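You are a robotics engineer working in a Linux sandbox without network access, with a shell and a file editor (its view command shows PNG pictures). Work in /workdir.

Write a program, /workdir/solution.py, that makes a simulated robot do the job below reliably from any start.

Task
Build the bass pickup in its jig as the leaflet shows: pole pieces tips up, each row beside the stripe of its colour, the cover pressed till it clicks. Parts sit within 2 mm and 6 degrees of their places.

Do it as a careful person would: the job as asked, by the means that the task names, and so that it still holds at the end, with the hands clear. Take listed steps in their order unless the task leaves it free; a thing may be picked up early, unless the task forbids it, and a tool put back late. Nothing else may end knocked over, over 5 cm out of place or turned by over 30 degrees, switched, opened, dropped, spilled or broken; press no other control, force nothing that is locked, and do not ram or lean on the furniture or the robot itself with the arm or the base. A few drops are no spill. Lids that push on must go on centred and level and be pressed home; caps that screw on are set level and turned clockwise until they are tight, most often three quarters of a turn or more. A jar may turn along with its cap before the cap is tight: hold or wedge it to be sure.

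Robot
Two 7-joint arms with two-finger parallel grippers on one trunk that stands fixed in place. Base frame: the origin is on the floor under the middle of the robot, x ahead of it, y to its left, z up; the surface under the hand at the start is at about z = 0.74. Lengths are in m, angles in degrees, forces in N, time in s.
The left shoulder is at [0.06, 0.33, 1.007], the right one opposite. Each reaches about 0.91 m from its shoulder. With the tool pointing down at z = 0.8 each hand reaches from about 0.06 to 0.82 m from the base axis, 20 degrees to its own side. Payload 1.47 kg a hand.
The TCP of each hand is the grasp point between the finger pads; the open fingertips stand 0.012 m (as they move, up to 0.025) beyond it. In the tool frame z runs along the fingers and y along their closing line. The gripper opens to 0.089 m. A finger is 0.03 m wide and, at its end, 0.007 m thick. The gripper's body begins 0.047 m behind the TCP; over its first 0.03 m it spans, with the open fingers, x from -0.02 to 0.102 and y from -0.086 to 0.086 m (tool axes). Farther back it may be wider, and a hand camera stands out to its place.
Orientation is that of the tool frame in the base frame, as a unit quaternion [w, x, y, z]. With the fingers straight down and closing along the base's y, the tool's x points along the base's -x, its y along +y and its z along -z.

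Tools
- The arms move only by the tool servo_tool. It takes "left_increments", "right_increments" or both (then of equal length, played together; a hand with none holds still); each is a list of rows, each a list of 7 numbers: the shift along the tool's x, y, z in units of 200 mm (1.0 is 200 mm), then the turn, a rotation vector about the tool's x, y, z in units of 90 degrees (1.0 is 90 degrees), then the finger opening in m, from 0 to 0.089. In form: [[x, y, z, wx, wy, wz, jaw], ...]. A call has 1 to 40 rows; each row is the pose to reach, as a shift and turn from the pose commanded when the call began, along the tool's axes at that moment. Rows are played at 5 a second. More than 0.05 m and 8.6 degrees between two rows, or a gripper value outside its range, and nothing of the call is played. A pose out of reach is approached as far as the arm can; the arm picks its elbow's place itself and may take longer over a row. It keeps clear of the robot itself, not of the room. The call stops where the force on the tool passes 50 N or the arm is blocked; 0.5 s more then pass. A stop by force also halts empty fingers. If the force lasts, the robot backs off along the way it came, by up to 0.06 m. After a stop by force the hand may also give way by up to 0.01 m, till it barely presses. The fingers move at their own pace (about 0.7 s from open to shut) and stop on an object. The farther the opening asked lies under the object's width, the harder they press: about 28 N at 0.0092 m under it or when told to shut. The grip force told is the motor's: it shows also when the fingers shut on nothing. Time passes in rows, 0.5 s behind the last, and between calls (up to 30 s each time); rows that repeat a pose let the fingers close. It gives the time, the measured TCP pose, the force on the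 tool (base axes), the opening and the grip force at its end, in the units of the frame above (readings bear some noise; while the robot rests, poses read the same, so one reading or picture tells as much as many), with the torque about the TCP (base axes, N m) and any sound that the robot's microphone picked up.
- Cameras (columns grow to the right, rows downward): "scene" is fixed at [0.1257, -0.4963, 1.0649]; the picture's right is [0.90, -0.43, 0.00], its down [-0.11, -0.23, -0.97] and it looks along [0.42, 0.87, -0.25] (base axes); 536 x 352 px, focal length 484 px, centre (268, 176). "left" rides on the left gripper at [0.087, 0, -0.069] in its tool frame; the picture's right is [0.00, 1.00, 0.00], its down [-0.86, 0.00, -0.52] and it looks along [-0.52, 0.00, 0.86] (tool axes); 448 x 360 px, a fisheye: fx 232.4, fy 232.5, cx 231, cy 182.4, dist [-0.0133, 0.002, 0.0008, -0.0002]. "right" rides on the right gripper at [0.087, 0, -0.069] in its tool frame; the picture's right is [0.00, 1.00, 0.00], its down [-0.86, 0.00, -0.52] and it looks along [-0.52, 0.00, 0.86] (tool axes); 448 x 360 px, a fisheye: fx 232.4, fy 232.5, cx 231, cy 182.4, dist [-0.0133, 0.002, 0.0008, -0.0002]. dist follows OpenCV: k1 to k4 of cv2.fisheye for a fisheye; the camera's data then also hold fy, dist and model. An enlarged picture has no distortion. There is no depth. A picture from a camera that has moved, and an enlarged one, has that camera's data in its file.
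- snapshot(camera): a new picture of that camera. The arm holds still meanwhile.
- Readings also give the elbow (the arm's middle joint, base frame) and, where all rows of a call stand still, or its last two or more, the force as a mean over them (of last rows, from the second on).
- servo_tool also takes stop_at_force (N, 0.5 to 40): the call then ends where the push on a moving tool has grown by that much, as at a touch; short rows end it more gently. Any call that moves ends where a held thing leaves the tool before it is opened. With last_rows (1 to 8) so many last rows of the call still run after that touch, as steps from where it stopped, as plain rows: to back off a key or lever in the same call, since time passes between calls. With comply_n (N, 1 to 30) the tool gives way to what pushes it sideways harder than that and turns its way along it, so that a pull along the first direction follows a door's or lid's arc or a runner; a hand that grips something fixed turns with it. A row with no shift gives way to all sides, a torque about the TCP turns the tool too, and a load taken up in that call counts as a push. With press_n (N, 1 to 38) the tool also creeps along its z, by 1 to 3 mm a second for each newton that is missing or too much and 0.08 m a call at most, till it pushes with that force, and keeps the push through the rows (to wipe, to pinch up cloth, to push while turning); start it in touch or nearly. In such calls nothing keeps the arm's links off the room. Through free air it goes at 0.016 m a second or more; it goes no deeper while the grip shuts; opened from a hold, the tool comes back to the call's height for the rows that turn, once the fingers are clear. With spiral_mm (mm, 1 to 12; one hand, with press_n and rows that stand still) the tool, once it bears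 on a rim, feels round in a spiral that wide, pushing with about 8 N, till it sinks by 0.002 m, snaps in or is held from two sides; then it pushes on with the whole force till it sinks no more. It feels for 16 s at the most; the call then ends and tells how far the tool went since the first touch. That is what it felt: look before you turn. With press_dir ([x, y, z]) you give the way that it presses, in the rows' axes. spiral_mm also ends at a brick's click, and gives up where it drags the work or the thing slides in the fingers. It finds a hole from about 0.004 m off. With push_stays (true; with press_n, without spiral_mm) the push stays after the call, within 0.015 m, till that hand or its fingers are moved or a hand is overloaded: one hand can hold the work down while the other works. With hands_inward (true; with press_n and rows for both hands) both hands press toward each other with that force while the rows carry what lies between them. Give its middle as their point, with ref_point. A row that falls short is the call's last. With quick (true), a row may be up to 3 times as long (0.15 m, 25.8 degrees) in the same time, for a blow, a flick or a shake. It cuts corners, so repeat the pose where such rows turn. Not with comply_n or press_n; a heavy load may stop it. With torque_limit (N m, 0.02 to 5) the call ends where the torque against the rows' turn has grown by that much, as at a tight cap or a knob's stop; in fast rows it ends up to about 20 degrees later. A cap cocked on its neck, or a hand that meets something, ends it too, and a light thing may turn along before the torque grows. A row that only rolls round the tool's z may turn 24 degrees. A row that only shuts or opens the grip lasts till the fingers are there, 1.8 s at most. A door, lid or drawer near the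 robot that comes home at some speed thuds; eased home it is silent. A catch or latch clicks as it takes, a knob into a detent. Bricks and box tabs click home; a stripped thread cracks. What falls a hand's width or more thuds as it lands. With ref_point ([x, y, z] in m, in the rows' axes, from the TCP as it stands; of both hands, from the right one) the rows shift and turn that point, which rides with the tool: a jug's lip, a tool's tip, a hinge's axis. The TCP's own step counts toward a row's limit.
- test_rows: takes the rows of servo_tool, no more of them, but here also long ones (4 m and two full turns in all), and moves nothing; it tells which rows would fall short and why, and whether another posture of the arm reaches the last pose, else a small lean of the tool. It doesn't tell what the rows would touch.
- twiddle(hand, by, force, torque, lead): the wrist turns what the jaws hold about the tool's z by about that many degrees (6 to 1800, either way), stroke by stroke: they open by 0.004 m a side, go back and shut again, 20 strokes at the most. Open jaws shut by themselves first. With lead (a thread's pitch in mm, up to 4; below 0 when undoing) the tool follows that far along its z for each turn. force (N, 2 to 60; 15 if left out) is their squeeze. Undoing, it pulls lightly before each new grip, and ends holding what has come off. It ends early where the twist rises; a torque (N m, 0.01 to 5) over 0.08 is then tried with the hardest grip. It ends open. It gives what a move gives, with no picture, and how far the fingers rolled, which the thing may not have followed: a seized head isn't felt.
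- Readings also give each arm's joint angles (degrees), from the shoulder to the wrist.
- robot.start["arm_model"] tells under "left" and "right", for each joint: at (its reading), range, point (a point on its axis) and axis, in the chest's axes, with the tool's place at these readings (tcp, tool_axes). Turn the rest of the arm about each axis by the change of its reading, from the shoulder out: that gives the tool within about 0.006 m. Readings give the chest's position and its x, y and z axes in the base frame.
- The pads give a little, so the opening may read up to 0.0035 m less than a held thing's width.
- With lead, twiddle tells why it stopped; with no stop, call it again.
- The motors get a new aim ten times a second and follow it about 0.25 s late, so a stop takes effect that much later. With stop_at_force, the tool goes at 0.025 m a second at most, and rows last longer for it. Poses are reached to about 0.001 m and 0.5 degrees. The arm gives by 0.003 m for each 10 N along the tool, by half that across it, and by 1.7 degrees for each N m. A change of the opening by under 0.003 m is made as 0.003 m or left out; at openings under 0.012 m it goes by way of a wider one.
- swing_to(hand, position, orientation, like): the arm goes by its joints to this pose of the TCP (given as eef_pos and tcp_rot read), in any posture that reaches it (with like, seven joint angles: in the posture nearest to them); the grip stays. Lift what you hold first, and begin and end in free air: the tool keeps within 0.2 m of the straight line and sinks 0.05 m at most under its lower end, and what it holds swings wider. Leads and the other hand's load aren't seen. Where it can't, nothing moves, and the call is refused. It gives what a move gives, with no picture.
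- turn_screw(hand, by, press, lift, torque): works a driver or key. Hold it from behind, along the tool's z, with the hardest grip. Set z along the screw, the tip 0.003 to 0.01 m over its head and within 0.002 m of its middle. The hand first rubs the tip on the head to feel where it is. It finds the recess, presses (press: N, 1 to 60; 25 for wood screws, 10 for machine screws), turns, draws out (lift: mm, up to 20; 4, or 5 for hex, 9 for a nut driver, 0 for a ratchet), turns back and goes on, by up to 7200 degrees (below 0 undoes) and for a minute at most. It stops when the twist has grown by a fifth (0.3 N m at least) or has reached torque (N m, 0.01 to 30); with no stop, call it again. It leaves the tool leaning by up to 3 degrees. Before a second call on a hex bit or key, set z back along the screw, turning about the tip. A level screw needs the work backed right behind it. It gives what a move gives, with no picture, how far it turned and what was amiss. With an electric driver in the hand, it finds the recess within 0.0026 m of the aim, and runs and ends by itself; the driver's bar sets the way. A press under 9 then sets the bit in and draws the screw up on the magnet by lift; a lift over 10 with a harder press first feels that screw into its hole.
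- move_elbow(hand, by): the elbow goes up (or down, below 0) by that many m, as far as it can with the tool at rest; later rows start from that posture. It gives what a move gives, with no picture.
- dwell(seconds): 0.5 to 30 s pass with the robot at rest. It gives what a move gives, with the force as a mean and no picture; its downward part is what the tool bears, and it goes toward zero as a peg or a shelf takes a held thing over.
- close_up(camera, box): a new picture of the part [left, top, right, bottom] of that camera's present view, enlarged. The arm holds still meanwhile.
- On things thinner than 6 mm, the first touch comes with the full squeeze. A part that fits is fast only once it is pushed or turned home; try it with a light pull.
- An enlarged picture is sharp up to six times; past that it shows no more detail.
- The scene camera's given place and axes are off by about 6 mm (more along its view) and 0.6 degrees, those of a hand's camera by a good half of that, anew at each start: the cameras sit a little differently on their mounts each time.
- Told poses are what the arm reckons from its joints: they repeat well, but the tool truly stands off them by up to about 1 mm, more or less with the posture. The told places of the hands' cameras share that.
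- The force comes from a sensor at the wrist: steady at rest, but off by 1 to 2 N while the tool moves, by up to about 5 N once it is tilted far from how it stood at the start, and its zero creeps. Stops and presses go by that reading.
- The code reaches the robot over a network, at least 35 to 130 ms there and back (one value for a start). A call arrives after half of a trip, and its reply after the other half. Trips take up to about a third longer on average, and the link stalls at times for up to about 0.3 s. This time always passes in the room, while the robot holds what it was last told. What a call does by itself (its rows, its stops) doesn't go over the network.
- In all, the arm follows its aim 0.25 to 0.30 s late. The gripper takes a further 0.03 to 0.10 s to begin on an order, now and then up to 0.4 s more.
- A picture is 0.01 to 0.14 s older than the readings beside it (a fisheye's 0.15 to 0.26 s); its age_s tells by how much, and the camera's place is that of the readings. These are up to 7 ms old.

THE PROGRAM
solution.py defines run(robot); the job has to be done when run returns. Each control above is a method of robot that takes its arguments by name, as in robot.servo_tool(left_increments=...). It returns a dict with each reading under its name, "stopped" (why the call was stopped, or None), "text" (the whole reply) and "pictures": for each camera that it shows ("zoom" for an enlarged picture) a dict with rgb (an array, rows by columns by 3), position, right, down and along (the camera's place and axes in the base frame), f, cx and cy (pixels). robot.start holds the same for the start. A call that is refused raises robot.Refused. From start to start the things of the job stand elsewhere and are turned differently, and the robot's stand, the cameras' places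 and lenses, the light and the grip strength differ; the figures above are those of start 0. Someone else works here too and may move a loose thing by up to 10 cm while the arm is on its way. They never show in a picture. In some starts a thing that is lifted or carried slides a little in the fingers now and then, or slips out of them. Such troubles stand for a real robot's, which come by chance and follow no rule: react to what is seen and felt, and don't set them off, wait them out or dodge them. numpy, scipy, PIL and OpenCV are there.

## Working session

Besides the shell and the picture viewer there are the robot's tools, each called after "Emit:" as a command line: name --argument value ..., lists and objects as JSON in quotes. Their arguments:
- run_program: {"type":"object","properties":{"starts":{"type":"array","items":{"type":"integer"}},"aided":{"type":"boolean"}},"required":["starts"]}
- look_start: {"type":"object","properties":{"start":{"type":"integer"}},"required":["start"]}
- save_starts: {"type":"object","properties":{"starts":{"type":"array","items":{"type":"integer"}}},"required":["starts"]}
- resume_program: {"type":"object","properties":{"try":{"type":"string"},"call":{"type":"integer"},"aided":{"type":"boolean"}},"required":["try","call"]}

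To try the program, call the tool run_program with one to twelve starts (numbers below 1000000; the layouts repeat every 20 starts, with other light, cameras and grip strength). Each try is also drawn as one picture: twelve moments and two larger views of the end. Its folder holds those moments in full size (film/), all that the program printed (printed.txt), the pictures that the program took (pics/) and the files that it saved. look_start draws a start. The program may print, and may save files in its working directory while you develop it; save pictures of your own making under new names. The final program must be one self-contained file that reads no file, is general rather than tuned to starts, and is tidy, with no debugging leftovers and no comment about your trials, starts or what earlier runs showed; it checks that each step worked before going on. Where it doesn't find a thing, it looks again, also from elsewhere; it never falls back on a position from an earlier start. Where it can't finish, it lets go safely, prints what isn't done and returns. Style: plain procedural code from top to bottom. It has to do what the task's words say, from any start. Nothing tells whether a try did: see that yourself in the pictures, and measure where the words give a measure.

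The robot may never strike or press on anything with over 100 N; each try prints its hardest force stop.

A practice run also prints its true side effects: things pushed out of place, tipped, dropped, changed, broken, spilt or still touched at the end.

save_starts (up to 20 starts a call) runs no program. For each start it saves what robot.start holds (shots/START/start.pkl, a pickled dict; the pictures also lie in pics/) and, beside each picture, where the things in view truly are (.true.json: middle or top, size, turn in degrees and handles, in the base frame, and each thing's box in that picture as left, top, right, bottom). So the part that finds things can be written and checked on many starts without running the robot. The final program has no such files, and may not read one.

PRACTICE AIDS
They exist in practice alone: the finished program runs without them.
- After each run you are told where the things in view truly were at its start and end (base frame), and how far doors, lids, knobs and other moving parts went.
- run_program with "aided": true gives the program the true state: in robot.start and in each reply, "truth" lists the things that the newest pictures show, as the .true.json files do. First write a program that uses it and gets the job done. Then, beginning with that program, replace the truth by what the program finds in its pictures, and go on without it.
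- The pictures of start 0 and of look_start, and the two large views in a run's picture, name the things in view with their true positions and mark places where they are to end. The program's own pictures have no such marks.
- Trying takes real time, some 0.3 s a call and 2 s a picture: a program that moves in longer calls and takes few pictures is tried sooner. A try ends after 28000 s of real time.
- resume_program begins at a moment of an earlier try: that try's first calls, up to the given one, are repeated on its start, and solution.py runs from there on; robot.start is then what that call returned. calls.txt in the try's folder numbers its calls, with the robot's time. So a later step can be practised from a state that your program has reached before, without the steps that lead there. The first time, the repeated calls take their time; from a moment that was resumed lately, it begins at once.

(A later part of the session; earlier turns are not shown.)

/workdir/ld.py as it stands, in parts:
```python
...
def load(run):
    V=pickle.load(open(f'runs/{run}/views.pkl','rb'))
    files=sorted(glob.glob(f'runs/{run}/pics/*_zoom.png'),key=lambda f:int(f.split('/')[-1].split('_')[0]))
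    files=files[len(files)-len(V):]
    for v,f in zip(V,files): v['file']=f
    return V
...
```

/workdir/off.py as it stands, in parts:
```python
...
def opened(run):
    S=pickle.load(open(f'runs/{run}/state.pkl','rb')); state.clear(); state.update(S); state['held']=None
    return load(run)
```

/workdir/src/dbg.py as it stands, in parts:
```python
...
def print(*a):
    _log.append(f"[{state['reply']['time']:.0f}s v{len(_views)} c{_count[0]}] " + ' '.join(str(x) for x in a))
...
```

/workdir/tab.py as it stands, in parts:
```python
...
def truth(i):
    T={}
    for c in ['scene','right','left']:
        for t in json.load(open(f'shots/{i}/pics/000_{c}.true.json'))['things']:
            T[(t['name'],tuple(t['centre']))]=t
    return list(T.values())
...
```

```bash
cd /workdir && cat src/p3.py
```

```text
# ------------------------------------------------------------- taking a part

def best_grasp(thing):
    """The best way to take a part, or None. From a grip that is not square it has to be set down again."""
    kind, f = thing["kind"], thing["frame"]
    along = f[:3, 0]
    if lies(f):
        along, turns, offsets, pitches = -f[:3, 2], (0, 180), (-0.008, 0.009, 0.0255), (0,)
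    elif kind in POLES:
        turns, offsets, pitches = range(0, 360, 15), (0,), (0, 15, -15, 30)
    else:
        turns, pitches = (0, 180), (0, 12, -12, 24, -24)
        offsets = (0, 0.01, -0.01, 0.022, -0.022, 0.032, -0.032)
    points, ways = obstacles(f[:3, 3], thing), []
    for turn, offset, pitch, gap in product(turns, offsets, pitches, (0.004, 0.002)):
        tip = f[:3, 3] + offset * along
        tip[2] = max(tip[2] - GRIP[kind], state["table"] + 0.001 + 0.016 * abs(np.sin(np.radians(pitch))))
        stance = np.array([*tip, wrist_yaw(tip, np.degrees(np.arctan2(along[1], along[0])) + turn), pitch])
        stance[:3] -= tool_frame(stance)[:3, 2] * fingertip(SIZE[kind][1])
        square = pitch == 0 and (turn == 0 and offset < 0 if lies(f) else abs(offset) < 0.011)
        cost = (0.003 * (not square) + 0.00004 * abs(pitch) + 0.02 * abs(offset) + 0.3 * (0.004 - gap)
                + 0.000002 * abs(wrist_roll(stance) - 100))
        if in_reach(raised(stance, 0.04)) and (lies(f) or tip[2] < f[2, 3] - 0.0015):
            ways.append(dict(stance=stance, width=SIZE[kind][1], opening=SIZE[kind][1] + 2 * gap,
                             square=square, cost=cost))
    best = None
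    for way in sorted(ways, key=lambda way: way["cost"]):
        if best and best["merit"] > 0.005 - way["cost"]:
            break
        way["gap"] = clearance(tool_frame(way["stance"]), way["opening"], points)
        way["merit"] = min(way["gap"], 0.005) - way["cost"]
        if way["gap"] > -0.001 and not (best and best["merit"] > way["merit"]) and posture(way["stance"]) is not None:
            best = way
    return best


def forget(thing):
    state["things"] = [other for other in state["things"] if other is not thing]


def let_go(rise=0.025):
    state["held"] = None
    set_jaw(max(reading("opening") + 0.007, 0.0155))
    move(raised(state["stance"], rise), settle=0)


def sight(thing, yaw):
    """Look at a part from above. Returns it as it is now, or None if it is gone, and the view."""
    kind, place = thing["kind"], thing["frame"][:3, 3]
    if not travel(viewpoint(place, yaw)):
        return None, None
    half = 0.06 if kind in POLES else 0.085
    view = look(frame(place), half, half)
    chart(view, place, half)
    near = [(np.linalg.norm(other["frame"][:2, 3] - place[:2]), other)
            for other in take_stock(view, place, half) if other["kind"] == kind]
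    forget(thing)
    distance, thing = min(near, key=lambda pair: pair[0], default=(1, None))
    dbg('first look', kind, place, 'moved', round(distance, 4), thing and (thing['frame'][:3, 3], round(thing['share'], 2), lies(thing['frame'])))
    return thing if distance < 0.03 else None, view


def look_closely(thing, first):
    """The part's frame from a second view just over it; None if it isn't there."""
    kind, f = thing["kind"], thing["frame"]
    second = look(f, *(np.array(SIZE[kind][:2]) / 2 + 0.014))
    if lies(f):
        share = fit_lying(second, kind, apply(f, [0, 0, -CAP / 2]))[1]
    else:
        f = fit([first, second], kind, f, rise=0.004, spans=(0.003, 0.0015, 0.0008))[0]
        dbg('stereo height', (f[2, 3] - state['table'] - SIZE[kind][2]) * 1000)
        stand = f[2, 3] - state["table"] - SIZE[kind][2]
        usual = min((0, SOCKET if kind in POLES else CORK), key=lambda level: abs(level - stand))
        if abs(usual - stand) < 0.002:
            line = f[:3, 3] - second["camera"][:3, 3]
            f[:3, 3] += 0.7 * (usual - stand) * line / line[2]
        f, share = fit([second], kind, f, spans=(0.001, 0.0005))
    dbg('second look', (f[:3, 3] - thing['frame'][:3, 3]) * 1000, 'height', (f[2, 3] - state['table']) * 1000, 'share', round(share, 2))
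    return f if share > 0.4 else None


def take(thing, way, view=None):
    """Grip the part and lift it; after a first view, look again on the way down. Returns whether it is held."""
    kind, f, stance, over = thing["kind"], thing["frame"], way["stance"], state["stance"]
    dbg('way', way)
    set_jaw(way["opening"])
    if view is None or abs(stance[3] - over[3]) > 45:
        over = viewpoint(f[:3, 3], stance[3])
        if not travel(over):
            return False
    rise = max(f[2, 3] + 0.012, state["table"] + 0.03) + fingertip(way["opening"]) - stance[2]
    if not shift(raised(stance, rise)):
        return False
    if view is not None:
        f = look_closely(thing, view)
    if f is not None:
        stance = stance_of(f @ between(thing["frame"], tool_frame(stance)), stance[3])
        thing["frame"] = f
        move(raised(stance, rise - 0.006), settle=0)
        near_table = stance[2] - fingertip(way["width"]) < state["table"] + 0.002
        feel_down(stance[2] - 0.003 * near_table, 3)
        if tool()[2, 3] < stance[2] + 0.0012:
            grip = between(tool_frame(state["stance"]), f if lies(f) else frame(f[:3, 3], stance[3]))
            grip[1, 3] = state["pad_middle"]
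            state.update(held=(kind, grip), width=way["width"])
            forget(thing)
            set_jaw(way["width"] - 0.01)
            dbg('gripped', reading('opening'), reading('finger_force'), 'dz', (tool()[2, 3] - stance[2]) * 1000)
        move(raised(stance, rise + 0.003), settle=0)
    shift(over)
    return state["held"] is not None


def free_spots(kind):
    """Places on the bare table with room for the part and the fingers, the handiest first."""
    room = cv2.distanceTransform(tidied(state["map"]["table"], cv2.MORPH_CLOSE, 2).astype(np.uint8), cv2.DIST_L2, 5)
    spots = map_points(room * CELL > np.hypot(*SIZE[kind][:2]) / 2 + 0.016, state["table"])[::7]
    for thing in state["things"]:
        apart = (SIZE[kind][0] + SIZE[thing["kind"]][0]) / 2 + 0.02
        spots = spots[np.linalg.norm(spots[:, :2] - thing["frame"][:2, 3], axis=1) > apart]
    spots = spots[np.argsort(np.linalg.norm(spots[:, :2] - handy_place(), axis=1))]
    while len(spots):
        yield spots[0]
        spots = spots[np.linalg.norm(spots - spots[0], axis=1) > 0.02]


def set_aside(stand_up=False):
    """Set the held part down on a free spot; a lying pole can be tipped onto its foot on the way."""
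    kind, grip = state["held"]
    pitch = 70 if stand_up else stance_of(np.linalg.inv(grip), 0)[4] if abs(grip[2, 2]) > 0.7 else 0
    width, height = state["width"], SIZE[kind][2]
    body = apply(tool_frame([0, 0, 0, 0, pitch]) @ grip, corners(kind))
    tips = apply(tool_frame([0, 0, 0, 0, pitch]), grid(0.016, 0, 0.02) + (0, 0, fingertip(width)))
    foot = np.array([*body[:, :2].mean(0), min(body[:, 2].min(), tips[:, 2].min())])
    for spot, roll in product(free_spots(kind), (180, 150, 210) if stand_up else (110, 180, 60, 240)):
        yaw = yaw_of_roll(spot, roll)
        stance = np.array([*spot - apply(frame(yaw=yaw), foot), yaw, pitch])
        again = np.array([*spot + (0, 0, 0.06), yaw, 0])
        if not (in_reach(stance) and in_reach(again)) or clearance(tool_frame(again), 0.06, state["tall"]) < 0.03 \
                or clearance(tool_frame(stance), width + 0.008, obstacles(spot, radius=0.25)) < 0.006 \
                or posture(stance) is None or not travel(raised(stance, 0.08)):
            continue
        shift(raised(stance, 0.015))
        feel_down(stance[2] - 0.006, 3)
        dbg('set aside', kind, spot, stance, 'dz', (tool()[2, 3] - stance[2]) * 1000)
        if tool()[2, 3] < stance[2] + 0.005:
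            let_go()
            state["things"].append(dict(kind=kind, frame=frame(spot + (0, 0, height), yaw)))
            return
    raise Failed(f"no free spot was found for the {kind} part")


def hand_over(thing):
    """The right hand brings a part that the left one can't take to where it can."""
    rest()
    use("right")
    try:
        way = best_grasp(thing)
        if way and take(thing, way):
            set_aside()
        else:
            forget(thing)
    finally:
        state["held"] = None
        set_jaw(0.06)
        rest()
        use("left")


def fetch(kind):
    """End with a part of that kind held squarely in the left hand."""
    searches = [90, 130, 50]
    for _ in range(12):
        choices = [(best_grasp(thing), thing) for thing in state["things"] if thing["kind"] == kind]
        if not choices:
            if not searches:
                break
            survey(searches.pop(0))
            continue
        way, thing = max(choices, key=lambda choice: (choice[0]["merit"] if choice[0] else -1)
                         - 0.005 * lies(choice[1]["frame"]))
        set_jaw(way["opening"] if way else 0.03)
        thing, view = sight(thing, way["stance"][3] if way else 90)
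        if thing is None:
            continue
        way = best_grasp(thing)
        if way is None:
            hand_over(thing)
        elif take(thing, way, view):
            if way["square"] and not lies(thing["frame"]):
                return
            set_aside(stand_up=way["square"])
    raise Failed(f"no {kind} part could be found and taken")


# ------------------------------------------------------------ putting it in

def measure_held(felt):
    """See how the part sits between the fingers. Returns the view, or None if the part can't be made out."""
    kind, grip = state["held"]
    guess, height, pole = tool() @ grip, SIZE[kind][2], kind in POLES
    view = look(guess @ frame([0, 0, -height]), *(np.array(SIZE[kind][:2]) / 2 + 0.014))
    spans = (0.0008, 0.0005, 0.0003) if pole else (0.002, 0.0012, 0.0006, 0.0004)
    f, share = guess, 0.0
    for reach, turn in ((0, 0), (0.002, 0), (0.003, 4), (0.008, 16)):
        start = coarse_fit(view, kind, guess, reach, turn, (0, 2 if turn else 1, 4), True) if reach else guess
        result = fit([view], kind, start, rise=0.003 if turn else 0.0001 if felt else 0.0004,
                     lean=3 if turn or pole else 0.01, is_held=True, spans=spans)
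        if result[1] > share + 0.05:
            f, share = result
        if share > 0.8:
            state["pad_middle"] = (state["pad_middle"] + between(tool(), f)[1, 3]) / 2
            break
    change = between(tool() @ grip, f)
    dbg('held', kind, reach, 'change', change[:3, 3] * 1000, Rotation.from_matrix(change[:3, :3]).as_rotvec(degrees=True), 'share', round(share, 2))
    if share < 0.5:
        return None
    pitch = -np.degrees(np.arcsin(f[2, 0]))
    foot = frame(apply(f, [0, 0, -height]), heading(f), pitch * (abs(pitch) > 2))
    state["held"] = kind, between(tool(), foot @ frame([0, 0, height]))
    return view


def put_in(seat, lip, engaged):
    """Lower the held part into its seat and let go. Returns the seat as it was last seen, or None.

    A part that misses comes to rest at the lip's height over its seat; under the engaged height it is in.
    """
    kind, seat = state["held"][0], seat @ frame(yaw=180 * (abs(wrap(heading(seat) - 90)) > 90))

    def aim(height):
        return raised(stance_of(seat @ np.linalg.inv(state["held"][1]), 90), height)

    if not travel(aim(lip + 0.04)):
        return None
    for attempt, aside in enumerate(((0, 0), (0, 0), (0, 6), (0, -6), (6, 0), (-6, 0), (0, 12), (0, -12))):
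        shift(aim(lip + 0.012))
        view = measure_held(attempt > 0)
        if view is None:
            return None
        if kind in POLES:
            to_mouth = frame([0, 0, lip - SIZE[kind][2]])
            mouth, share = fit([view], "hole", seat @ to_mouth, spans=(0.002, 0.001, 0.0005))
            dbg('hole', between(seat @ to_mouth, mouth)[:2, 3] * 1000, round(share, 2))
            seat = mouth @ np.linalg.inv(to_mouth) if share > 0.6 else seat
        move(aim(lip + 0.002) + np.array([*aside, 0, 0, 0]) * 0.0001, settle=1)
        touched = feel_down(aim(-0.002)[2])
        left = tool()[2, 3] - aim(0)[2]
        dbg('down', kind, attempt, 'touched', touched, 'left', round(left * 1000, 2), 'xy', (tool()[:2, 3] - aim(0)[:2]) * 1000, 'F', reading('wrist_force'))
        if left < engaged:
            let_go()
            return seat
        if abs(left - lip) < 0.003 and kind in POLES:
            state["held"] = kind, state["held"][1] @ frame([0, 0, lip - left])
    return None


def inspect(kind, seat):
    """Look at the jig from above. Returns the frame of the part if it is seen at its seat, else None."""
    above = stance_facing(state["jig"][:3, 3], 90 + wrap(heading(seat) - 90, 180), 0.085, 0.04)
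    shift(above)
    view = look(state["jig"] @ frame([0, 0, 0.02]), 0.06, 0.05)
    f, share = fit([view], kind, seat, spans=(0.002, 0.0012, 0.0006, 0.0004))
    off = between(seat, f)
    dbg('inspect', kind, off[:3, 3] * 1000, round(heading(off), 2), 'share', round(share, 2))
    return frame(f[:3, 3], heading(f)) if share > 0.4 and np.linalg.norm(off[:3, 3]) < 0.002 else None


def press_home(kind, seat):
    """Press the part down; the cover till it clicks. Returns how far it then stands proud of its seat."""
    if kind != "cover":
        return press(seat, 8 if kind == "coil" else 3)
    state["clicked"] = False
    for force in (22, 36, 40):
        press(seat, force, opening=0.037)
        if state["clicked"]:
            return press(seat, opening=0.037)
    raise Failed("the cover did not click")


def after_drop(kind, seat):
    """Lift the empty hand and look where the part went. Returns its seat if it fell into that, else None."""
    place, state["held"] = tool()[:3, 3], None
    for _ in range(3):
        if move(raised(state["stance"], 0.012), settle=0):
            break
    set_jaw(0.03)
    if on_jig(place) and inspect(kind, seat) is not None:
        return seat
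    place[2] = state["table"]
    for yaw in (90, 180):
        if travel(viewpoint(place, yaw, 0.13, 0.03)):
            found = take_stock(look(frame(place), 0.11, 0.11), place, 0.11)
            dbg('after drop', [(t['kind'], t['frame'][:3, 3], round(t['share'], 2), lies(t['frame'])) for t in found])
    return None


def install(kind, seat, lip, engaged):
    """Fetch a part, put it in, and feel and see that it sits. Returns its frame."""
    for _ in range(6):
        try:
            fetch(kind)
            place = put_in(seat, lip, engaged)
            if place is None:
                set_aside()
        except Dropped:
            place = after_drop(kind, seat)
        if place is not None:
            proud = press_home(kind, place)
            dbg(kind, 'felt', round(proud * 1000, 2))
            place = inspect(kind, place @ frame([0, 0, proud]))
            if place is not None and abs(proud) < 0.0015:
                state["built"].append(dict(kind=kind, frame=place))
                return place
            raise Failed(f"the {kind} part does not sit in its place")
    raise Failed(f"the {kind} part would not go in")


def build():
    plate = install("plate", state["jig"] @ frame([0, 0, BED + SIZE["plate"][2]]), 0.002, 0.0015)
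    plate = plate @ frame(yaw=180 * (abs(heading(between(state["jig"], plate))) > 90))
    coils = {colour: install("coil", plate @ frame([0, ROW[colour], SIZE["coil"][2]]), 0.008, 0.006)
             for colour in POLES}
    for colour, u in product(POLES, HOLES):
        install(colour, coils[colour] @ frame([-u, 0, SIZE[colour][2] - SIZE["coil"][2]]), 0.014, 0.009)
    install("cover", plate @ frame([0, 0, SIZE["cover"][2]]), 0.014, 0.003)
    dbg('DONE')


def run(robot):
    set_up(robot)
    try:
        use("right")
        rest()
        use("left")
        calibrate(find_jig())
        survey()
        dbg('things', '; '.join(f"{t['kind']} {t['frame'][:3, 3]} {t['share']:.2f}{' LIES' * int(lies(t['frame']))}" for t in state['things']))
        build()
    except Failed as reason:
        print(f"Not done: {reason}.")
    state["held"] = None
    rest()
```

```bash
cd /workdir && sed -n 365,490p src/p1.py; cat src/dbg.py; cat build.sh; cat off.py; cat dg.py; cat show.py
```

```text
    return postures[1:]


def shift(stance):
    """A short way through free air; by the joints if it can be, as that keeps the elbow off the wall."""
    postures = np.linalg.norm(stance[:3] - state["stance"][:3]) > 0.02 and plan([stance])
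    return swing(stance, postures[0]) if postures else move(stance)


def travel(stance):
    """Rise clear of the table's things and swing to the stance, if need be by a way round."""
    if state["stance"][2] < state["table"] + 0.08:
        shift(at_height(state["stance"], state["table"] + 0.09))
    start, wall = state["stance"], state["wall"]
    halfway = raised((start + stance) / 2, 0.01)
    for stops in ([], [halfway], [hub(stance)], [hub(start)], [hub(start), hub(stance)]):
        postures = plan(stops + [stance])
        dbg('route', len(stops) + 1, stance, 'J', np.round(postures[-1])) if postures and (VERBOSE or stops) else None
        if postures and all(map(swing, stops + [stance], postures)):
            return True
        if state["wall"] != wall:
            break
    dbg('NO ROUTE', stance)
    return False


def rest():
    """Take the hand out of the other's way."""
    place = np.array([*state["shoulder"][:2] + (0.3, -0.03), state["table"] + 0.32])
    if not travel(np.array([*place, yaw_of_roll(place, np.clip(wrist_roll(state["stance"]), 45, 340)), 0])):
        raise Failed(f"the {state['hand']} arm could not be moved out of the way")


def press(top, force=3.0, opening=0.0, give=0.004):
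    """Bring the fingertips down on a level top. Returns how far above it they stopped."""
    level = top[2, 3] + fingertip(opening)
    above = np.array([*top[:2, 3], level + give + 0.006, 90 + wrap(heading(top) - 90, 180), 0])
    if state["stance"][2] < above[2] - 0.002:
        move(at_height(state["stance"], above[2]), settle=0)
    set_jaw(opening)
    if not shift(above):
        raise Failed("the hand could not get over the jig")
    feel_down(level - give - force * 0.0005, force)
    height = tool()[2, 3] - level
    if not move(above, settle=0):
        move(above, settle=0)
    return float(height)


# ---------------------------------------------------------------- pictures

def told_camera(picture):
    f = frame(picture["position"])
    axes = np.stack([picture["right"], picture["down"], picture["along"]], axis=1)
    f[:3, :3] = Rotation.from_matrix(axes).as_matrix()
    return f


def as_view(picture):
    """A picture with its corrected camera frame and with the table's colour made standard."""
    rgb = picture["rgb"].astype(np.float32)
    r, g, b = rgb[::3, ::3].reshape(-1, 3).T
    bluish = (g > 1.06 * r) & (g < 1.45 * r) & (b > 1.05 * g) & (b < 1.4 * g) & (g > 25)
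    if bluish.mean() > 0.1:
        state["gain"] = TABLE_BLUE / np.median(np.stack([r, g, b], 1)[bluish], axis=0)
    told = told_camera(picture)
    return dict(picture, rgb=rgb * np.float32(state.get("gain", 1)), told=told, camera=told @ state["correction"],
                tool=tool(), opening=reading("opening"), held=state["held"])


def project(view, points):
    """Columns and rows of base-frame points; whole numbers are the pixels' middles."""
    x, y, z = ((points - view["camera"][:3, 3]) @ view["camera"][:3, :3]).T
    if view.get("model") == "fisheye":
        r = np.maximum(np.hypot(x, y), 1e-9)
        angle = np.arctan2(r, z)
        scale = angle * (1 + sum(k * angle ** (2 * i + 2) for i, k in enumerate(view["dist"]))) / r
    else:
        scale = 1 / np.maximum(z, 1e-3)
    return np.stack([view["cx"] + view["f"] * x * scale,
                     view["cy"] + view.get("fy", view["f"]) * y * scale], axis=-1) - 0.5


def look(f, half_length, half_width):
    """An enlarged picture of the hand's camera that takes in a rectangle around the frame."""
    if state["swaying"]:
        state.update(reply=state["robot"].dwell(seconds=0.8), swaying=False)
    rows, columns = state["lens"]["rgb"].shape[:2]
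    camera = tool() @ state["mount"] @ state["correction"]
    pixels = project(dict(state["lens"], camera=camera), apply(f, grid(half_length, half_width, half_width)))
    low = np.clip(np.floor(pixels.min(0)), 0, [columns - 30, rows - 30])
    high = np.clip(np.ceil(pixels.max(0)) + 1, low + 30, [columns, rows])
    reply = state["robot"].close_up(camera="left", box=[int(v) for v in (*low, *high)])
    return as_view(reply["pictures"]["zoom"])


def crosses(eye, points, low, high):
    """Which sight lines from the eye to the points pass through the box."""
    d = points - eye
    d = np.where(abs(d) < 1e-9, 1e-9, d)
    a, b = (np.array(low) - eye) / d, (np.array(high) - eye) / d
    enter, leave = np.minimum(a, b).max(-1), np.maximum(a, b).min(-1)
    return (enter < leave) & (enter < 1) & (leave > 0)


def in_sight(view, points, margin=0.002, behind_held=True):
    """Which points are in the picture and not hidden by the gripper, what it holds or the leaflet."""
    pixels = project(view, points)
    seen = (pixels > 2).all(-1) & (pixels < np.array(view["rgb"].shape[1::-1]) - 3).all(-1)
    to_tool = np.linalg.inv(view["tool"])
    eye, local = apply(to_tool, view["camera"][:3, 3]), apply(to_tool, points)
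    for low, high in gripper_boxes(view["opening"])[:-1]:
        seen &= ~crosses(eye, local, low - margin, high + margin)
    if state["leaflet"]:
        face, half = state["leaflet"]
        to_face = np.linalg.inv(face)
        seen &= ~crosses(apply(to_face, view["camera"][:3, 3]), apply(to_face, points), -half, half)
    if view["held"] and behind_held:
        kind, grip = view["held"]
        to_part = np.linalg.inv(grip)
        half = np.array(SIZE[kind]) * (0.5, 0.5, 1) + margin
        seen &= ~crosses(apply(to_part, eye), apply(to_part, local), -half, half * (1, 1, 0) + margin)
    return seen


def plan_view(view, low, high, z, cell):


# ======== development hooks
import pickle, time, sys, zlib
_snaps = {}
def restore(robot, folder, call):
    snaps = pickle.load(open(f'/workdir/runs/{folder}/snaps.pkl', 'rb'))
    state.update(pickle.loads(zlib.decompress(snaps[call])), robot=robot, lens=snaps['lens'])
    _snaps.update({k: v for k, v in snaps.items() if k != 'lens' and k < call})
    _count[0] = call
_views = []
_log = []
VERBOSE = globals().get('VERBOSE', False)
def print(*a):
    _log.append(f"[{state['reply']['time']:.0f}s v{len(_views)} c{_count[0]}] " + ' '.join(str(x) for x in a))
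def off_plan(angles):
    d = np.array(reading('joint angles')) - angles
    return ('   off plan', np.round(angles), np.round(d)) if abs(d).max() > 5 else None
_as_view = as_view
def as_view(picture):
    v = _as_view(picture)
    f = sys._getframe(1); names = []
    while f and len(names) < 6:
        names.append(f.f_code.co_name); f = f.f_back
    _views.append(dict({k: x for k, x in v.items() if k != 'rgb'}, gain=state.get('gain', 1), caller=names, table=state['table'], jig=state.get('jig'), time=state['reply']['time'],
                       built=list(state['built']), things=[dict(t) for t in state['things']], leaflet=state['leaflet'], call=_count[0]))
    v['n'] = len(_views) - 1
    return v
_count = [0]
class _Robot:
    def __init__(self, robot):
        self.robot, self.start, self.Refused = robot, robot.start, robot.Refused
    def __getattr__(self, name):
        def call(**k):
            _snaps[_count[0]] = zlib.compress(pickle.dumps({a: b for a, b in state.items() if a not in ('robot', 'lens')} | dict(reply={a: b for a, b in state['reply'].items() if a != 'pictures'})), 1)
            try:
                r = getattr(self.robot, name)(**k)
            except self.Refused as e:
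                print('   REFUSED', name, {a: np.round(b, 3) for a, b in k.items() if a in ('position', 'like')}, e)
                raise
            _count[0] += 1
            if name != 'close_up':
                sound = [l for l in r['text'].split('\n') if 'sound' in l.lower() or 'heard' in l.lower()]
                if sound or VERBOSE or (r['stopped'] and ('stop_at_force' not in k or 'blocked' in r['stopped'] or 'left the' in r['stopped'])):
                    print('   ', name, r[state['hand'] + '_eef_pos'], 'stopped:', r['stopped'], 'J', r[state['hand'] + '_joint angles'], 'F', r[state['hand'] + '_wrist_force'], sound)
            return r
        return call
_run = run
def run(robot):
    t0 = time.time()
    np.set_printoptions(precision=4, suppress=True, linewidth=200)
    try:
        _run(_Robot(robot))
    finally:
        pickle.dump(dict(_snaps, lens=state['lens']), open('snaps.pkl', 'wb'))
        pickle.dump(_views, open('views.pkl', 'wb'))
        pickle.dump({k: v for k, v in state.items() if k not in ('robot', 'reply', 'lens')}, open('state.pkl', 'wb'))
        print('real', round(time.time() - t0), 'views', len(_views))
        open('log.txt', 'w').write('\n'.join(_log) + '\n')
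dbg = print
#!/bin/bash
# build.sh [final]
cd /workdir
if [ "$1" = final ]; then cat src/p1.py src/p2.py src/p3.py | grep -v '^ *dbg(' > solution.py
else (cat src/p1.py src/p2.py src/p3.py $1; cat src/dbg.py) > solution.py; fi
python -c "import ast;ast.parse(open('solution.py').read())"
import sys, types, pickle
exec(''.join(open(f'/workdir/src/p{i}.py').read() for i in (1,2,3))); dbg=lambda *a: None
from ld import *
from mont import mont
from tab import truth
np.set_printoptions(precision=3, suppress=True, linewidth=200)
def opened(run):
    S=pickle.load(open(f'runs/{run}/state.pkl','rb')); state.clear(); state.update(S); state['held']=None
    return load(run)
import sys,glob,re
for d in sorted(glob.glob(f'runs/{sys.argv[1]}*'),key=lambda d:int(d.split('start')[1])):
    print('==',d[5:]); out=[]
    for l in open(d+'/log.txt'):
        l=re.sub(r'\s+',' ',l.replace('np.','').replace('array','').replace('float64','')).strip(); keep=False
        num=lambda p:float(re.search(p+r' (-?[\d.]+)',l).group(1))
        if re.search('LOST|set aside|NO ROUTE|after drop|Not done|DONE|REFUSED|blocked|rescue|stir|real |cover felt',l): keep=True
        elif ' down ' in l: keep=int(l.split(' down ')[1].split()[1])>0 or 'False' in l
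        elif 'first look' in l: keep=num('moved')>0.005 or 'True_' in l
        elif 'second look' in l: keep=num('share')<0.6
        elif ' held ' in l and 'change' in l: keep=float(l.split(' held ')[1].split()[1])>0.002 or num('share')<0.75
        elif ' inspect ' in l: keep=num('share')<0.5 or max(abs(float(x)) for x in re.search(r'\[([^\]s]*)\]',l[l.index('inspect'):]).group(1).split())>1.5
        elif ' felt ' in l and 'calib' not in l: keep=abs(num('felt'))>0.7
        elif 'stopped: ' in l: keep=not re.search('stopped: None|changed by as much|left the tool',l) or ("['heard" in l and 'snap' not in l)
        if keep: print(' ',l[:int(sys.argv[2]) if len(sys.argv)>2 else 150])
"""show.py run n1 n2 ... : montage of views; suffix h draws the held model"""
import sys
exec(open('src/p1.py').read())
from ld import *
from mont import mont
V=load(sys.argv[1]); ims=[];lab=[]
for a in sys.argv[2:]:
    n=int(a.rstrip('h')); v=rgb(V[n]); state['leaflet']=v['leaflet']
    if a.endswith('h') and v['held']:
        k,g=v['held']; ims.append(draw(globals(),v,k,v['tool']@g,True))
    else: ims.append(cv2.imread(v['file']))
    lab.append(f"{n} {v['caller'][1]}")
mont(ims,min(len(ims),4),'tmp/m.png',1.0 if len(ims)<=4 else 0.85,lab)
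```

```bash
cd /workdir && cat src/t5.py src/t6.py; cat t_lay.py; cat ed.py; ls runs | tail -20; ls runs/025_start5; nproc; cat shots/0/pics/000_scene.true.json | head -c 2500
```

```text
VERBOSE = True
def run(robot):
    restore(robot, '020_start0', 294)
    state.update(pad_middle=-0.001, clicked=False)
    built = state['built']
    dbg([(t['kind'], t['frame'][:3, 3]) for t in state['things']])
    seat = built["plate"] @ frame([0, 0, SIZE["cover"][2]])
    install("cover", seat, 0.014, 0.0045)
    inspect("cover", seat)
    dbg('cover felt', press(seat, 0.037, force=4) * 1000, state['clicked'])
    inspect("cover", seat)
    level = seat[2, 3] + fingertip(0.037)
    shift(np.array([*seat[:2, 3], level + 0.01, 90, 0]))
    feel_down(level - 0.012, 35)
    dbg(state['reply']['text'], list(state['reply']))
    move(np.array([*seat[:2, 3], level + 0.01, 90, 0]))
    dbg('cover felt', press(seat, 0.037, force=4) * 1000, state['clicked'])
    inspect("cover", seat)
VERBOSE = True
def run(robot):
    restore(robot, '023_start1', 218)
    f = frame([0.5252, 0.0275, 0.755])
    look(f, 0.02, 0.02)
    for o in (0.0135, 0.0095, 0.006, 0):
        state['jaw'] = o
        play([state['stance']] * 2)
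        dbg(o, reading('opening'), reading('finger_force'))
        look(f, 0.02, 0.02)
exec(open('t_sur.py').read().split("def check")[0])
def world(i):
    s=pickle.load(open(f'shots/{i}/start.pkl','rb')); set_up(types.SimpleNamespace(start=s))
    T=truth(i); get=lambda k:[t for t in T if k in t['name']]
    state['table']=0.7403
    p=max(get('white power plug'),key=lambda t:t['centre'][1])['centre']
    state['jig']=frame([p[0]+0.001,p[1]+0.356,0.7527],-90); state['wall']=state['jig'][1,3]+0.32
    half=np.array([0.135,0.222,0.004]); face=frame([p[0]+0.26-0.0965,p[1]+0.356,0.74])@frame(pitch=-68)@frame([0.135,0,0])
    state['leaflet']=face,half; state['tall']=apply(face,grid(half[0],half[1],0.007))
    state['things']=[dict(kind=k,frame=frame(c+(0,0,{'plate':-0.002}.get(k,SIZE[k][2]/2)),y)) for k,c,y in parts(i)]
    return s
if __name__=='__main__':
  for i in range(20):
    s=world(i); out=[]
    for t in state['things']:
        w=best_grasp(t); w=[w] if w else []
        if not w or not w[0]['square'] or w[0]['gap']<0.002: out.append(f"{t['kind']} {t['frame'][:2,3]} {heading(t['frame']):.0f}: "+(f"pitch {w[0]['stance'][4]:.0f} sq {int(w[0]['square'])} gap {w[0]['gap']*1000:.1f}" if w else 'NONE'))
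    print(i,state['jig'][:2,3],out)
  for h in ('left','right'):
    print(h,{k:(np.array(v)*1.).round(3).tolist() for k,v in s['arm_model'][h].items()}, s[h+'_eef_pos'])
def edit(path):
    class E:
        def __enter__(s): s.t=open(path).read(); return s
        def __exit__(s,e,*a):
            if e is None: open(path,'w').write(s.t)
        def rep(s,a,b):
            assert s.t.count(a)==1,(a,s.t.count(a)); s.t=s.t.replace(a,b)
        def between(s,a,b,new):
            i=s.t.index(a); j=s.t.index(b,i) if b else len(s.t); s.t=s.t[:i]+new+s.t[j:]
    return E()
013_start3
014_start3
015_start3
016_start3
017_start3
018_start3
019_start3
020_start0
020_start2
021_start0
022_start0
023_start1
023_start2
023_start4
023_start5
024_start1
025_start1
025_start16
025_start19
025_start5
calls.txt
film
film.png
log.txt
pics
printed.txt
snaps.pkl
solution.py
state.pkl
views.pkl
2
{"time_s": 0.0, "things": [{"name": "brass base plate", "centre": [0.514, 0.484, 0.757], "size": [0.094, 0.052, 0.011], "yaw": -110.0, "tilt": 0, "foot_top_z": [0.752, 0.763], "box": [223, 185, 248, 199]}, {"name": "pickup coil", "centre": [0.689, 0.319, 0.747], "size": [0.088, 0.023, 0.014], "yaw": -158.0, "tilt": 0, "foot_top_z": [0.74, 0.754], "box": [327, 197, 356, 214]}, {"name": "pickup coil", "centre": [0.441, 0.296, 0.747], "size": [0.088, 0.023, 0.014], "yaw": 8.0, "tilt": 0, "foot_top_z": [0.74, 0.754], "box": [216, 217, 259, 235]}, {"name": "red-tipped pole piece", "centre": [0.436, 0.248, 0.749], "size": [0.01, 0.01, 0.018], "yaw": -13.0, "tilt": 0, "foot_top_z": [0.74, 0.757], "box": [243, 229, 248, 240]}, {"name": "blue-tipped pole piece", "centre": [0.419, 0.119, 0.749], "size": [0.01, 0.01, 0.018], "yaw": 104.0, "tilt": 0, "foot_top_z": [0.74, 0.757], "box": [265, 258, 272, 271]}, {"name":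 "blue-tipped pole piece", "centre": [0.556, 0.087, 0.749], "size": [0.01, 0.01, 0.018], "yaw": 44.0, "tilt": 0, "foot_top_z": [0.74, 0.757], "box": [352, 250, 359, 262]}, {"name": "red-tipped pole piece", "centre": [0.608, -0.04, 0.749], "size": [0.01, 0.01, 0.018], "yaw": 18.0, "tilt": 0, "foot_top_z": [0.74, 0.757], "box": [436, 277, 444, 291]}, {"name": "blue-tipped pole piece", "centre": [0.491, 0.195, 0.749], "size": [0.01, 0.01, 0.018], "yaw": 21.0, "tilt": 0, "foot_top_z": [0.74, 0.757], "box": [284, 234, 290, 245]}, {"name": "red-tipped pole piece", "centre": [0.655, 0.172, 0.749], "size": [0.01, 0.01, 0.018], "yaw": 6.0, "tilt": 0, "foot_top_z": [0.74, 0.757], "box": [370, 224, 375, 235]}, {"name": "red-tipped pole piece", "centre": [0.431, 0.084, 0.749], "size": [0.01, 0.01, 0.018], "yaw": -140.0, "tilt": 0, "foot_top_z": [0.74, 0.757], "box": [283, 265, 290, 279]}, {"name": "blue-tipped pole piece", "centre": [0.469, 0.004, 0.749], "size": [0.01, 0.01, 0.018], "yaw": -143.0, "tilt": 0, "foot_top_z": [0.74, 0.757], "box": [335, 283, 343, 298]}, {"name": "eight-hole pickup cover", "centre": [0.667, 0.084, 0.748], "size": [0.093, 0.051, 0.016], "yaw": 157.0, "tilt": 0, "foot_top_z": [0.74, 0.756], "box": [379, 235, 444, 257]}, {"name": "magnet block", "centre": [0.498, 0.1, 0.745], "size": [0.12, 0.072, 0.011], "yaw": -90.0, "tilt": 0, "foot_top_z": [0.74, 0.751], "box": [282, 242, 361, 285]}, {"name": "white power plug", "centre": [0.577, -0.086, 0.745], "size": [0.011, 0.011, 0.046], "yaw": 90.0, "tilt": 90, "foot_top_z": [0.74, 0.751], "box": [
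```

```bash
cd /workdir && python -c "
import json
for t in json.load(open('shots/0/pics/000_scene.true.json'))['things'][12:]: print(t)
"; cat runs/025_start5/printed.txt | tail -30; cat ld.py; cat mont.py; cat tab.py; ls runs/025_start5/film
```

```text
{'name': 'magnet block', 'centre': [0.498, 0.1, 0.745], 'size': [0.12, 0.072, 0.011], 'yaw': -90.0, 'tilt': 0, 'foot_top_z': [0.74, 0.751], 'box': [282, 242, 361, 285]}
{'name': 'white power plug', 'centre': [0.577, -0.086, 0.745], 'size': [0.011, 0.011, 0.046], 'yaw': 90.0, 'tilt': 90, 'foot_top_z': [0.74, 0.751], 'box': [433, 299, 462, 312]}
{'name': 'white power lead', 'centre': [0.466, -0.11, 0.742], 'corners': [[0.399, -0.09, 0.742], [0.397, -0.132, 0.742], [0.556, -0.134, 0.745], [0.556, -0.086, 0.745]], 'top_z': 0.745, 'box': [332, 309, 466, 352]}
{'name': 'white power plug', 'centre': [0.577, -0.134, 0.745], 'size': [0.011, 0.011, 0.046], 'yaw': 90.0, 'tilt': 90, 'foot_top_z': [0.74, 0.751], 'box': [463, 317, 493, 331]}
import pickle,glob,cv2,numpy as np
def load(run):
    V=pickle.load(open(f'runs/{run}/views.pkl','rb'))
    files=sorted(glob.glob(f'runs/{run}/pics/*_zoom.png'),key=lambda f:int(f.split('/')[-1].split('_')[0]))
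    files=files[len(files)-len(V):]
    for v,f in zip(V,files): v['file']=f
    return V
def rgb(v):
    if 'rgb' not in v:
        v['rgb']=(cv2.imread(v['file'])[...,::-1].astype(np.float32)*v['gain']).astype(np.float32)
    return v
def draw(G,v,kind,f,held=False,span=0.0008,im=None,scale=1):
    if im is None: im=cv2.resize(np.clip(v['rgb'][...,::-1]*1.3,0,255).astype(np.uint8),None,fx=scale,fy=scale,interpolation=cv2.INTER_CUBIC)
    for rows,t in G['outlines'](kind,held):
        _,p,_,_=G['edge_points'](v,rows,f,held)
        for q in p: cv2.circle(im,(int(round((q[0]+.5)*scale-.5)),int(round((q[1]+.5)*scale-.5))),1,(0,255,255),-1)
    e,_=G['find_edges'](v,kind,f,span,held)
    for q in e[:,3:5]: cv2.circle(im,(int(round((q[0]+.5)*scale-.5)),int(round((q[1]+.5)*scale-.5))),1,(0,255,0),-1)
    return im
import cv2,numpy as np,sys
def mont(files,cols,out,scale=1.0,labels=None):
    ims=[cv2.imread(f) if isinstance(f,str) else f for f in files]
    ims=[cv2.resize(i,None,fx=scale,fy=scale,interpolation=cv2.INTER_CUBIC if scale>1 else cv2.INTER_AREA) for i in ims]
    h=max(i.shape[0] for i in ims);w=max(i.shape[1] for i in ims)
    rows=(len(ims)+cols-1)//cols
    M=np.zeros((rows*h,cols*w,3),np.uint8)
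    for k,i in enumerate(ims):
        r,c=divmod(k,cols); M[r*h:r*h+i.shape[0],c*w:c*w+i.shape[1]]=i
        cv2.putText(M,str(labels[k]) if labels else str(k),(c*w+4,r*h+16),0,0.5,(0,255,255),1)
    cv2.imwrite(out,M)
if __name__=='__main__':
    mont(sys.argv[4:],int(sys.argv[2]),sys.argv[1],float(sys.argv[3]),[f.split('/')[-1] for f in sys.argv[4:]])
import json,pickle,sys
def truth(i):
    T={}
    for c in ['scene','right','left']:
        for t in json.load(open(f'shots/{i}/pics/000_{c}.true.json'))['things']:
            T[(t['name'],tuple(t['centre']))]=t
    return list(T.values())
if __name__=='__main__':
  for i in range(20):
    s=pickle.load(open(f'shots/{i}/start.pkl','rb'))
    print('==',i,'L',s['left_eef_pos'],'R',s['right_eef_pos'])
    T=sorted(truth(i),key=lambda t:t['name'])
    print('  '+'; '.join(f"{t['name'].split()[0][:5]}{'-coil' if 'coil' in t['name'] else ''} {t['centre'][0]:.3f},{t['centre'][1]:.3f},{t['centre'][2]:.3f}"+(f" y{t['yaw']:.0f}" if 'pole' not in t['name'] or t['tilt'] else '')+(f" TILT{t['tilt']}" if t['tilt'] else '') for t in T if any(k in t['name'] for k in ['pole','pickup','brass','magnet','jig'])))
00_0s.png
01_23s.png
02_59s.png
03_80s.png
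04_114s.png
05_143s.png
06_201s.png
07_250s.png
08_345s.png
09_429s.png
10_559s.png
11_603s.png
```

View /workdir/runs/025_start5/film.png

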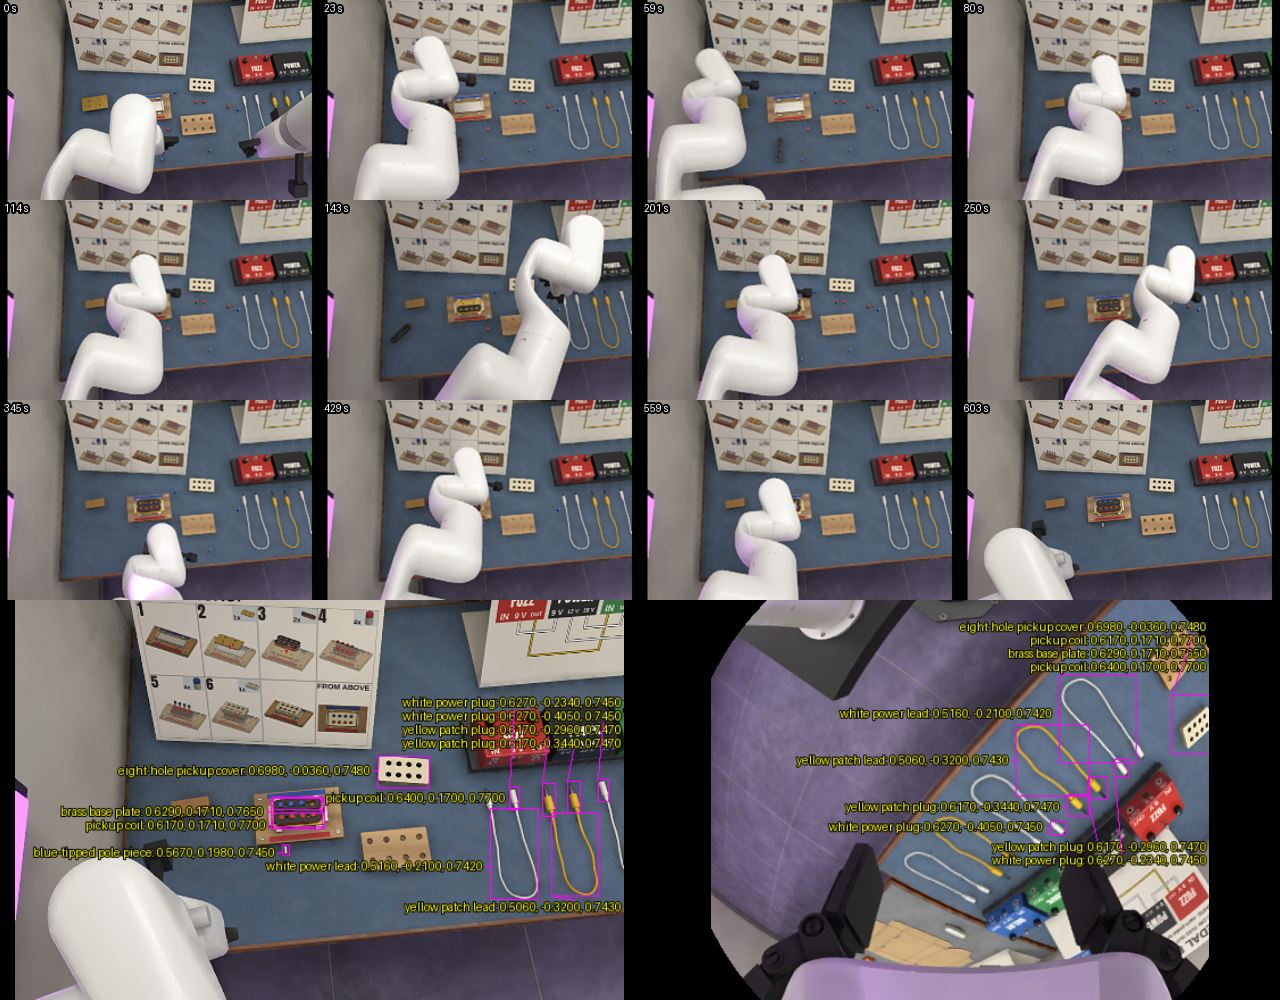

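```bash
cd /workdir && cp -r src src_bak3 && grep -h "first look" runs/02*/log.txt | awk '{for(i=1;i<=NF;i++) if($i=="moved" && $(i+1)>0.005) print}' | cut -c1-170 | head -20; python - <<'E'
exec(open('off.py').read())
V=opened('025_start5')
for i,v in enumerate(V):
    if v['call']>=390 and i<95: print(i,v['call'],v['caller'][1],v['tool'][:3,3],cv2.imread(v['file']).shape, round(v['f']))
E
```

```text
[114s v34 c93] first look coil [0.4418 0.295  0.7543] moved 0.073 (array([0.4694, 0.3626, 0.7534]), 0.86, np.False_)
[336s v92 c297] first look cover [0.6668 0.0811 0.7556] moved 1 None
[350s v101 c311] first look cover [0.6669 0.0825 0.7559] moved 1 None
[361s v110 c325] first look cover [0.6671 0.0822 0.7556] moved 1 None
[376s v119 c339] first look cover [0.6675 0.0825 0.7549] moved 1 None
[110s v22 c89] first look coil [0.443  0.2999 0.7541] moved 1 None
[98s v22 c81] first look coil [0.4784 0.2159 0.7551] moved 1 None
[156s v30 c135] first look red [0.6301 0.0439 0.7578] moved 0.0692 (array([0.694 , 0.0175, 0.7451]), np.float64(0.7), np.True_)
[286s v52 c243] first look red [0.6858 0.0173 0.7578] moved 0.008 (array([0.6938, 0.0173, 0.7451]), np.float64(0.69), np.True_)
[320s v54 c264] first look red [0.504  0.174  0.7578] moved 0.0101 (array([0.504 , 0.1841, 0.7451]), np.float64(0.64), np.True_)
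[415s v64 c340] first look blue [ 0.4498 -0.0356  0.7578] moved 0.0062 (array([ 0.4436, -0.0353,  0.7451]), np.float64(0.67), np.True_)
[129s v26 c108] first look coil [0.4863 0.42   0.7551] moved 0.07 (array([0.5564, 0.4201, 0.7543]), 0.91, np.False_)
[132s v27 c111] first look coil [0.5564 0.4201 0.7543] moved 1 None
[152s v36 c130] first look coil [0.5688 0.4063 0.7549] moved 0.0192 (array([0.5558, 0.4204, 0.7545]), 0.79, np.False_)
74 392 look_closely [0.554 0.195 0.796] (448, 448, 3) 1532
75 402 after_drop [0.56  0.247 0.871] (448, 448, 3) 291
76 405 after_drop [0.53  0.216 0.871] (448, 448, 3) 291
77 409 sight [0.541 0.196 0.83 ] (448, 448, 3) 499
78 412 look_closely [0.567 0.198 0.796] (448, 448, 3) 1557
79 419 sight [0.54  0.199 0.83 ] (448, 448, 3) 498
80 422 look_closely [0.567 0.198 0.795] (448, 448, 3) 1581
81 429 sight [0.541 0.199 0.83 ] (448, 448, 3) 495
82 432 look_closely [0.567 0.198 0.796] (448, 448, 3) 1581
83 439 sight [0.541 0.198 0.831] (448, 448, 3) 495
84 442 look_closely [0.567 0.198 0.796] (448, 448, 3) 1581
85 449 sight [0.541 0.197 0.831] (448, 448, 3) 500
86 452 look_closely [0.567 0.198 0.796] (448, 448, 3) 1581
87 459 sight [0.541 0.198 0.831] (448, 448, 3) 495
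88 462 look_closely [0.566 0.197 0.796] (448, 448, 3) 1557
89 469 sight [0.541 0.199 0.831] (448, 448, 3) 499
90 472 look_closely [0.567 0.198 0.796] (448, 448, 3) 1581
91 479 sight [0.541 0.198 0.831] (448, 448, 3) 495
92 482 look_closely [0.567 0.198 0.796] (448, 448, 3) 1560
93 489 sight [0.541 0.198 0.831] (448, 448, 3) 498
94 492 look_closely [0.567 0.198 0.795] (448, 448, 3) 1557
```

```bash
cd /workdir && python - <<'E'
from tab import truth
for i in range(20):
    T=truth(i)
    print(i,[(t['name'][:4],t['tilt']) for t in T if t.get('tilt') and 'plug' not in t['name']], end='; ')
E
python show.py 025_start5 75 76 77 78
```

```text
0 []; 1 [('blue', 90)]; 2 []; 3 []; 4 []; 5 []; 6 []; 7 []; 8 []; 9 []; 10 []; 11 []; 12 []; 13 []; 14 []; 15 []; 16 []; 17 []; 18 []; 19 []; 
```

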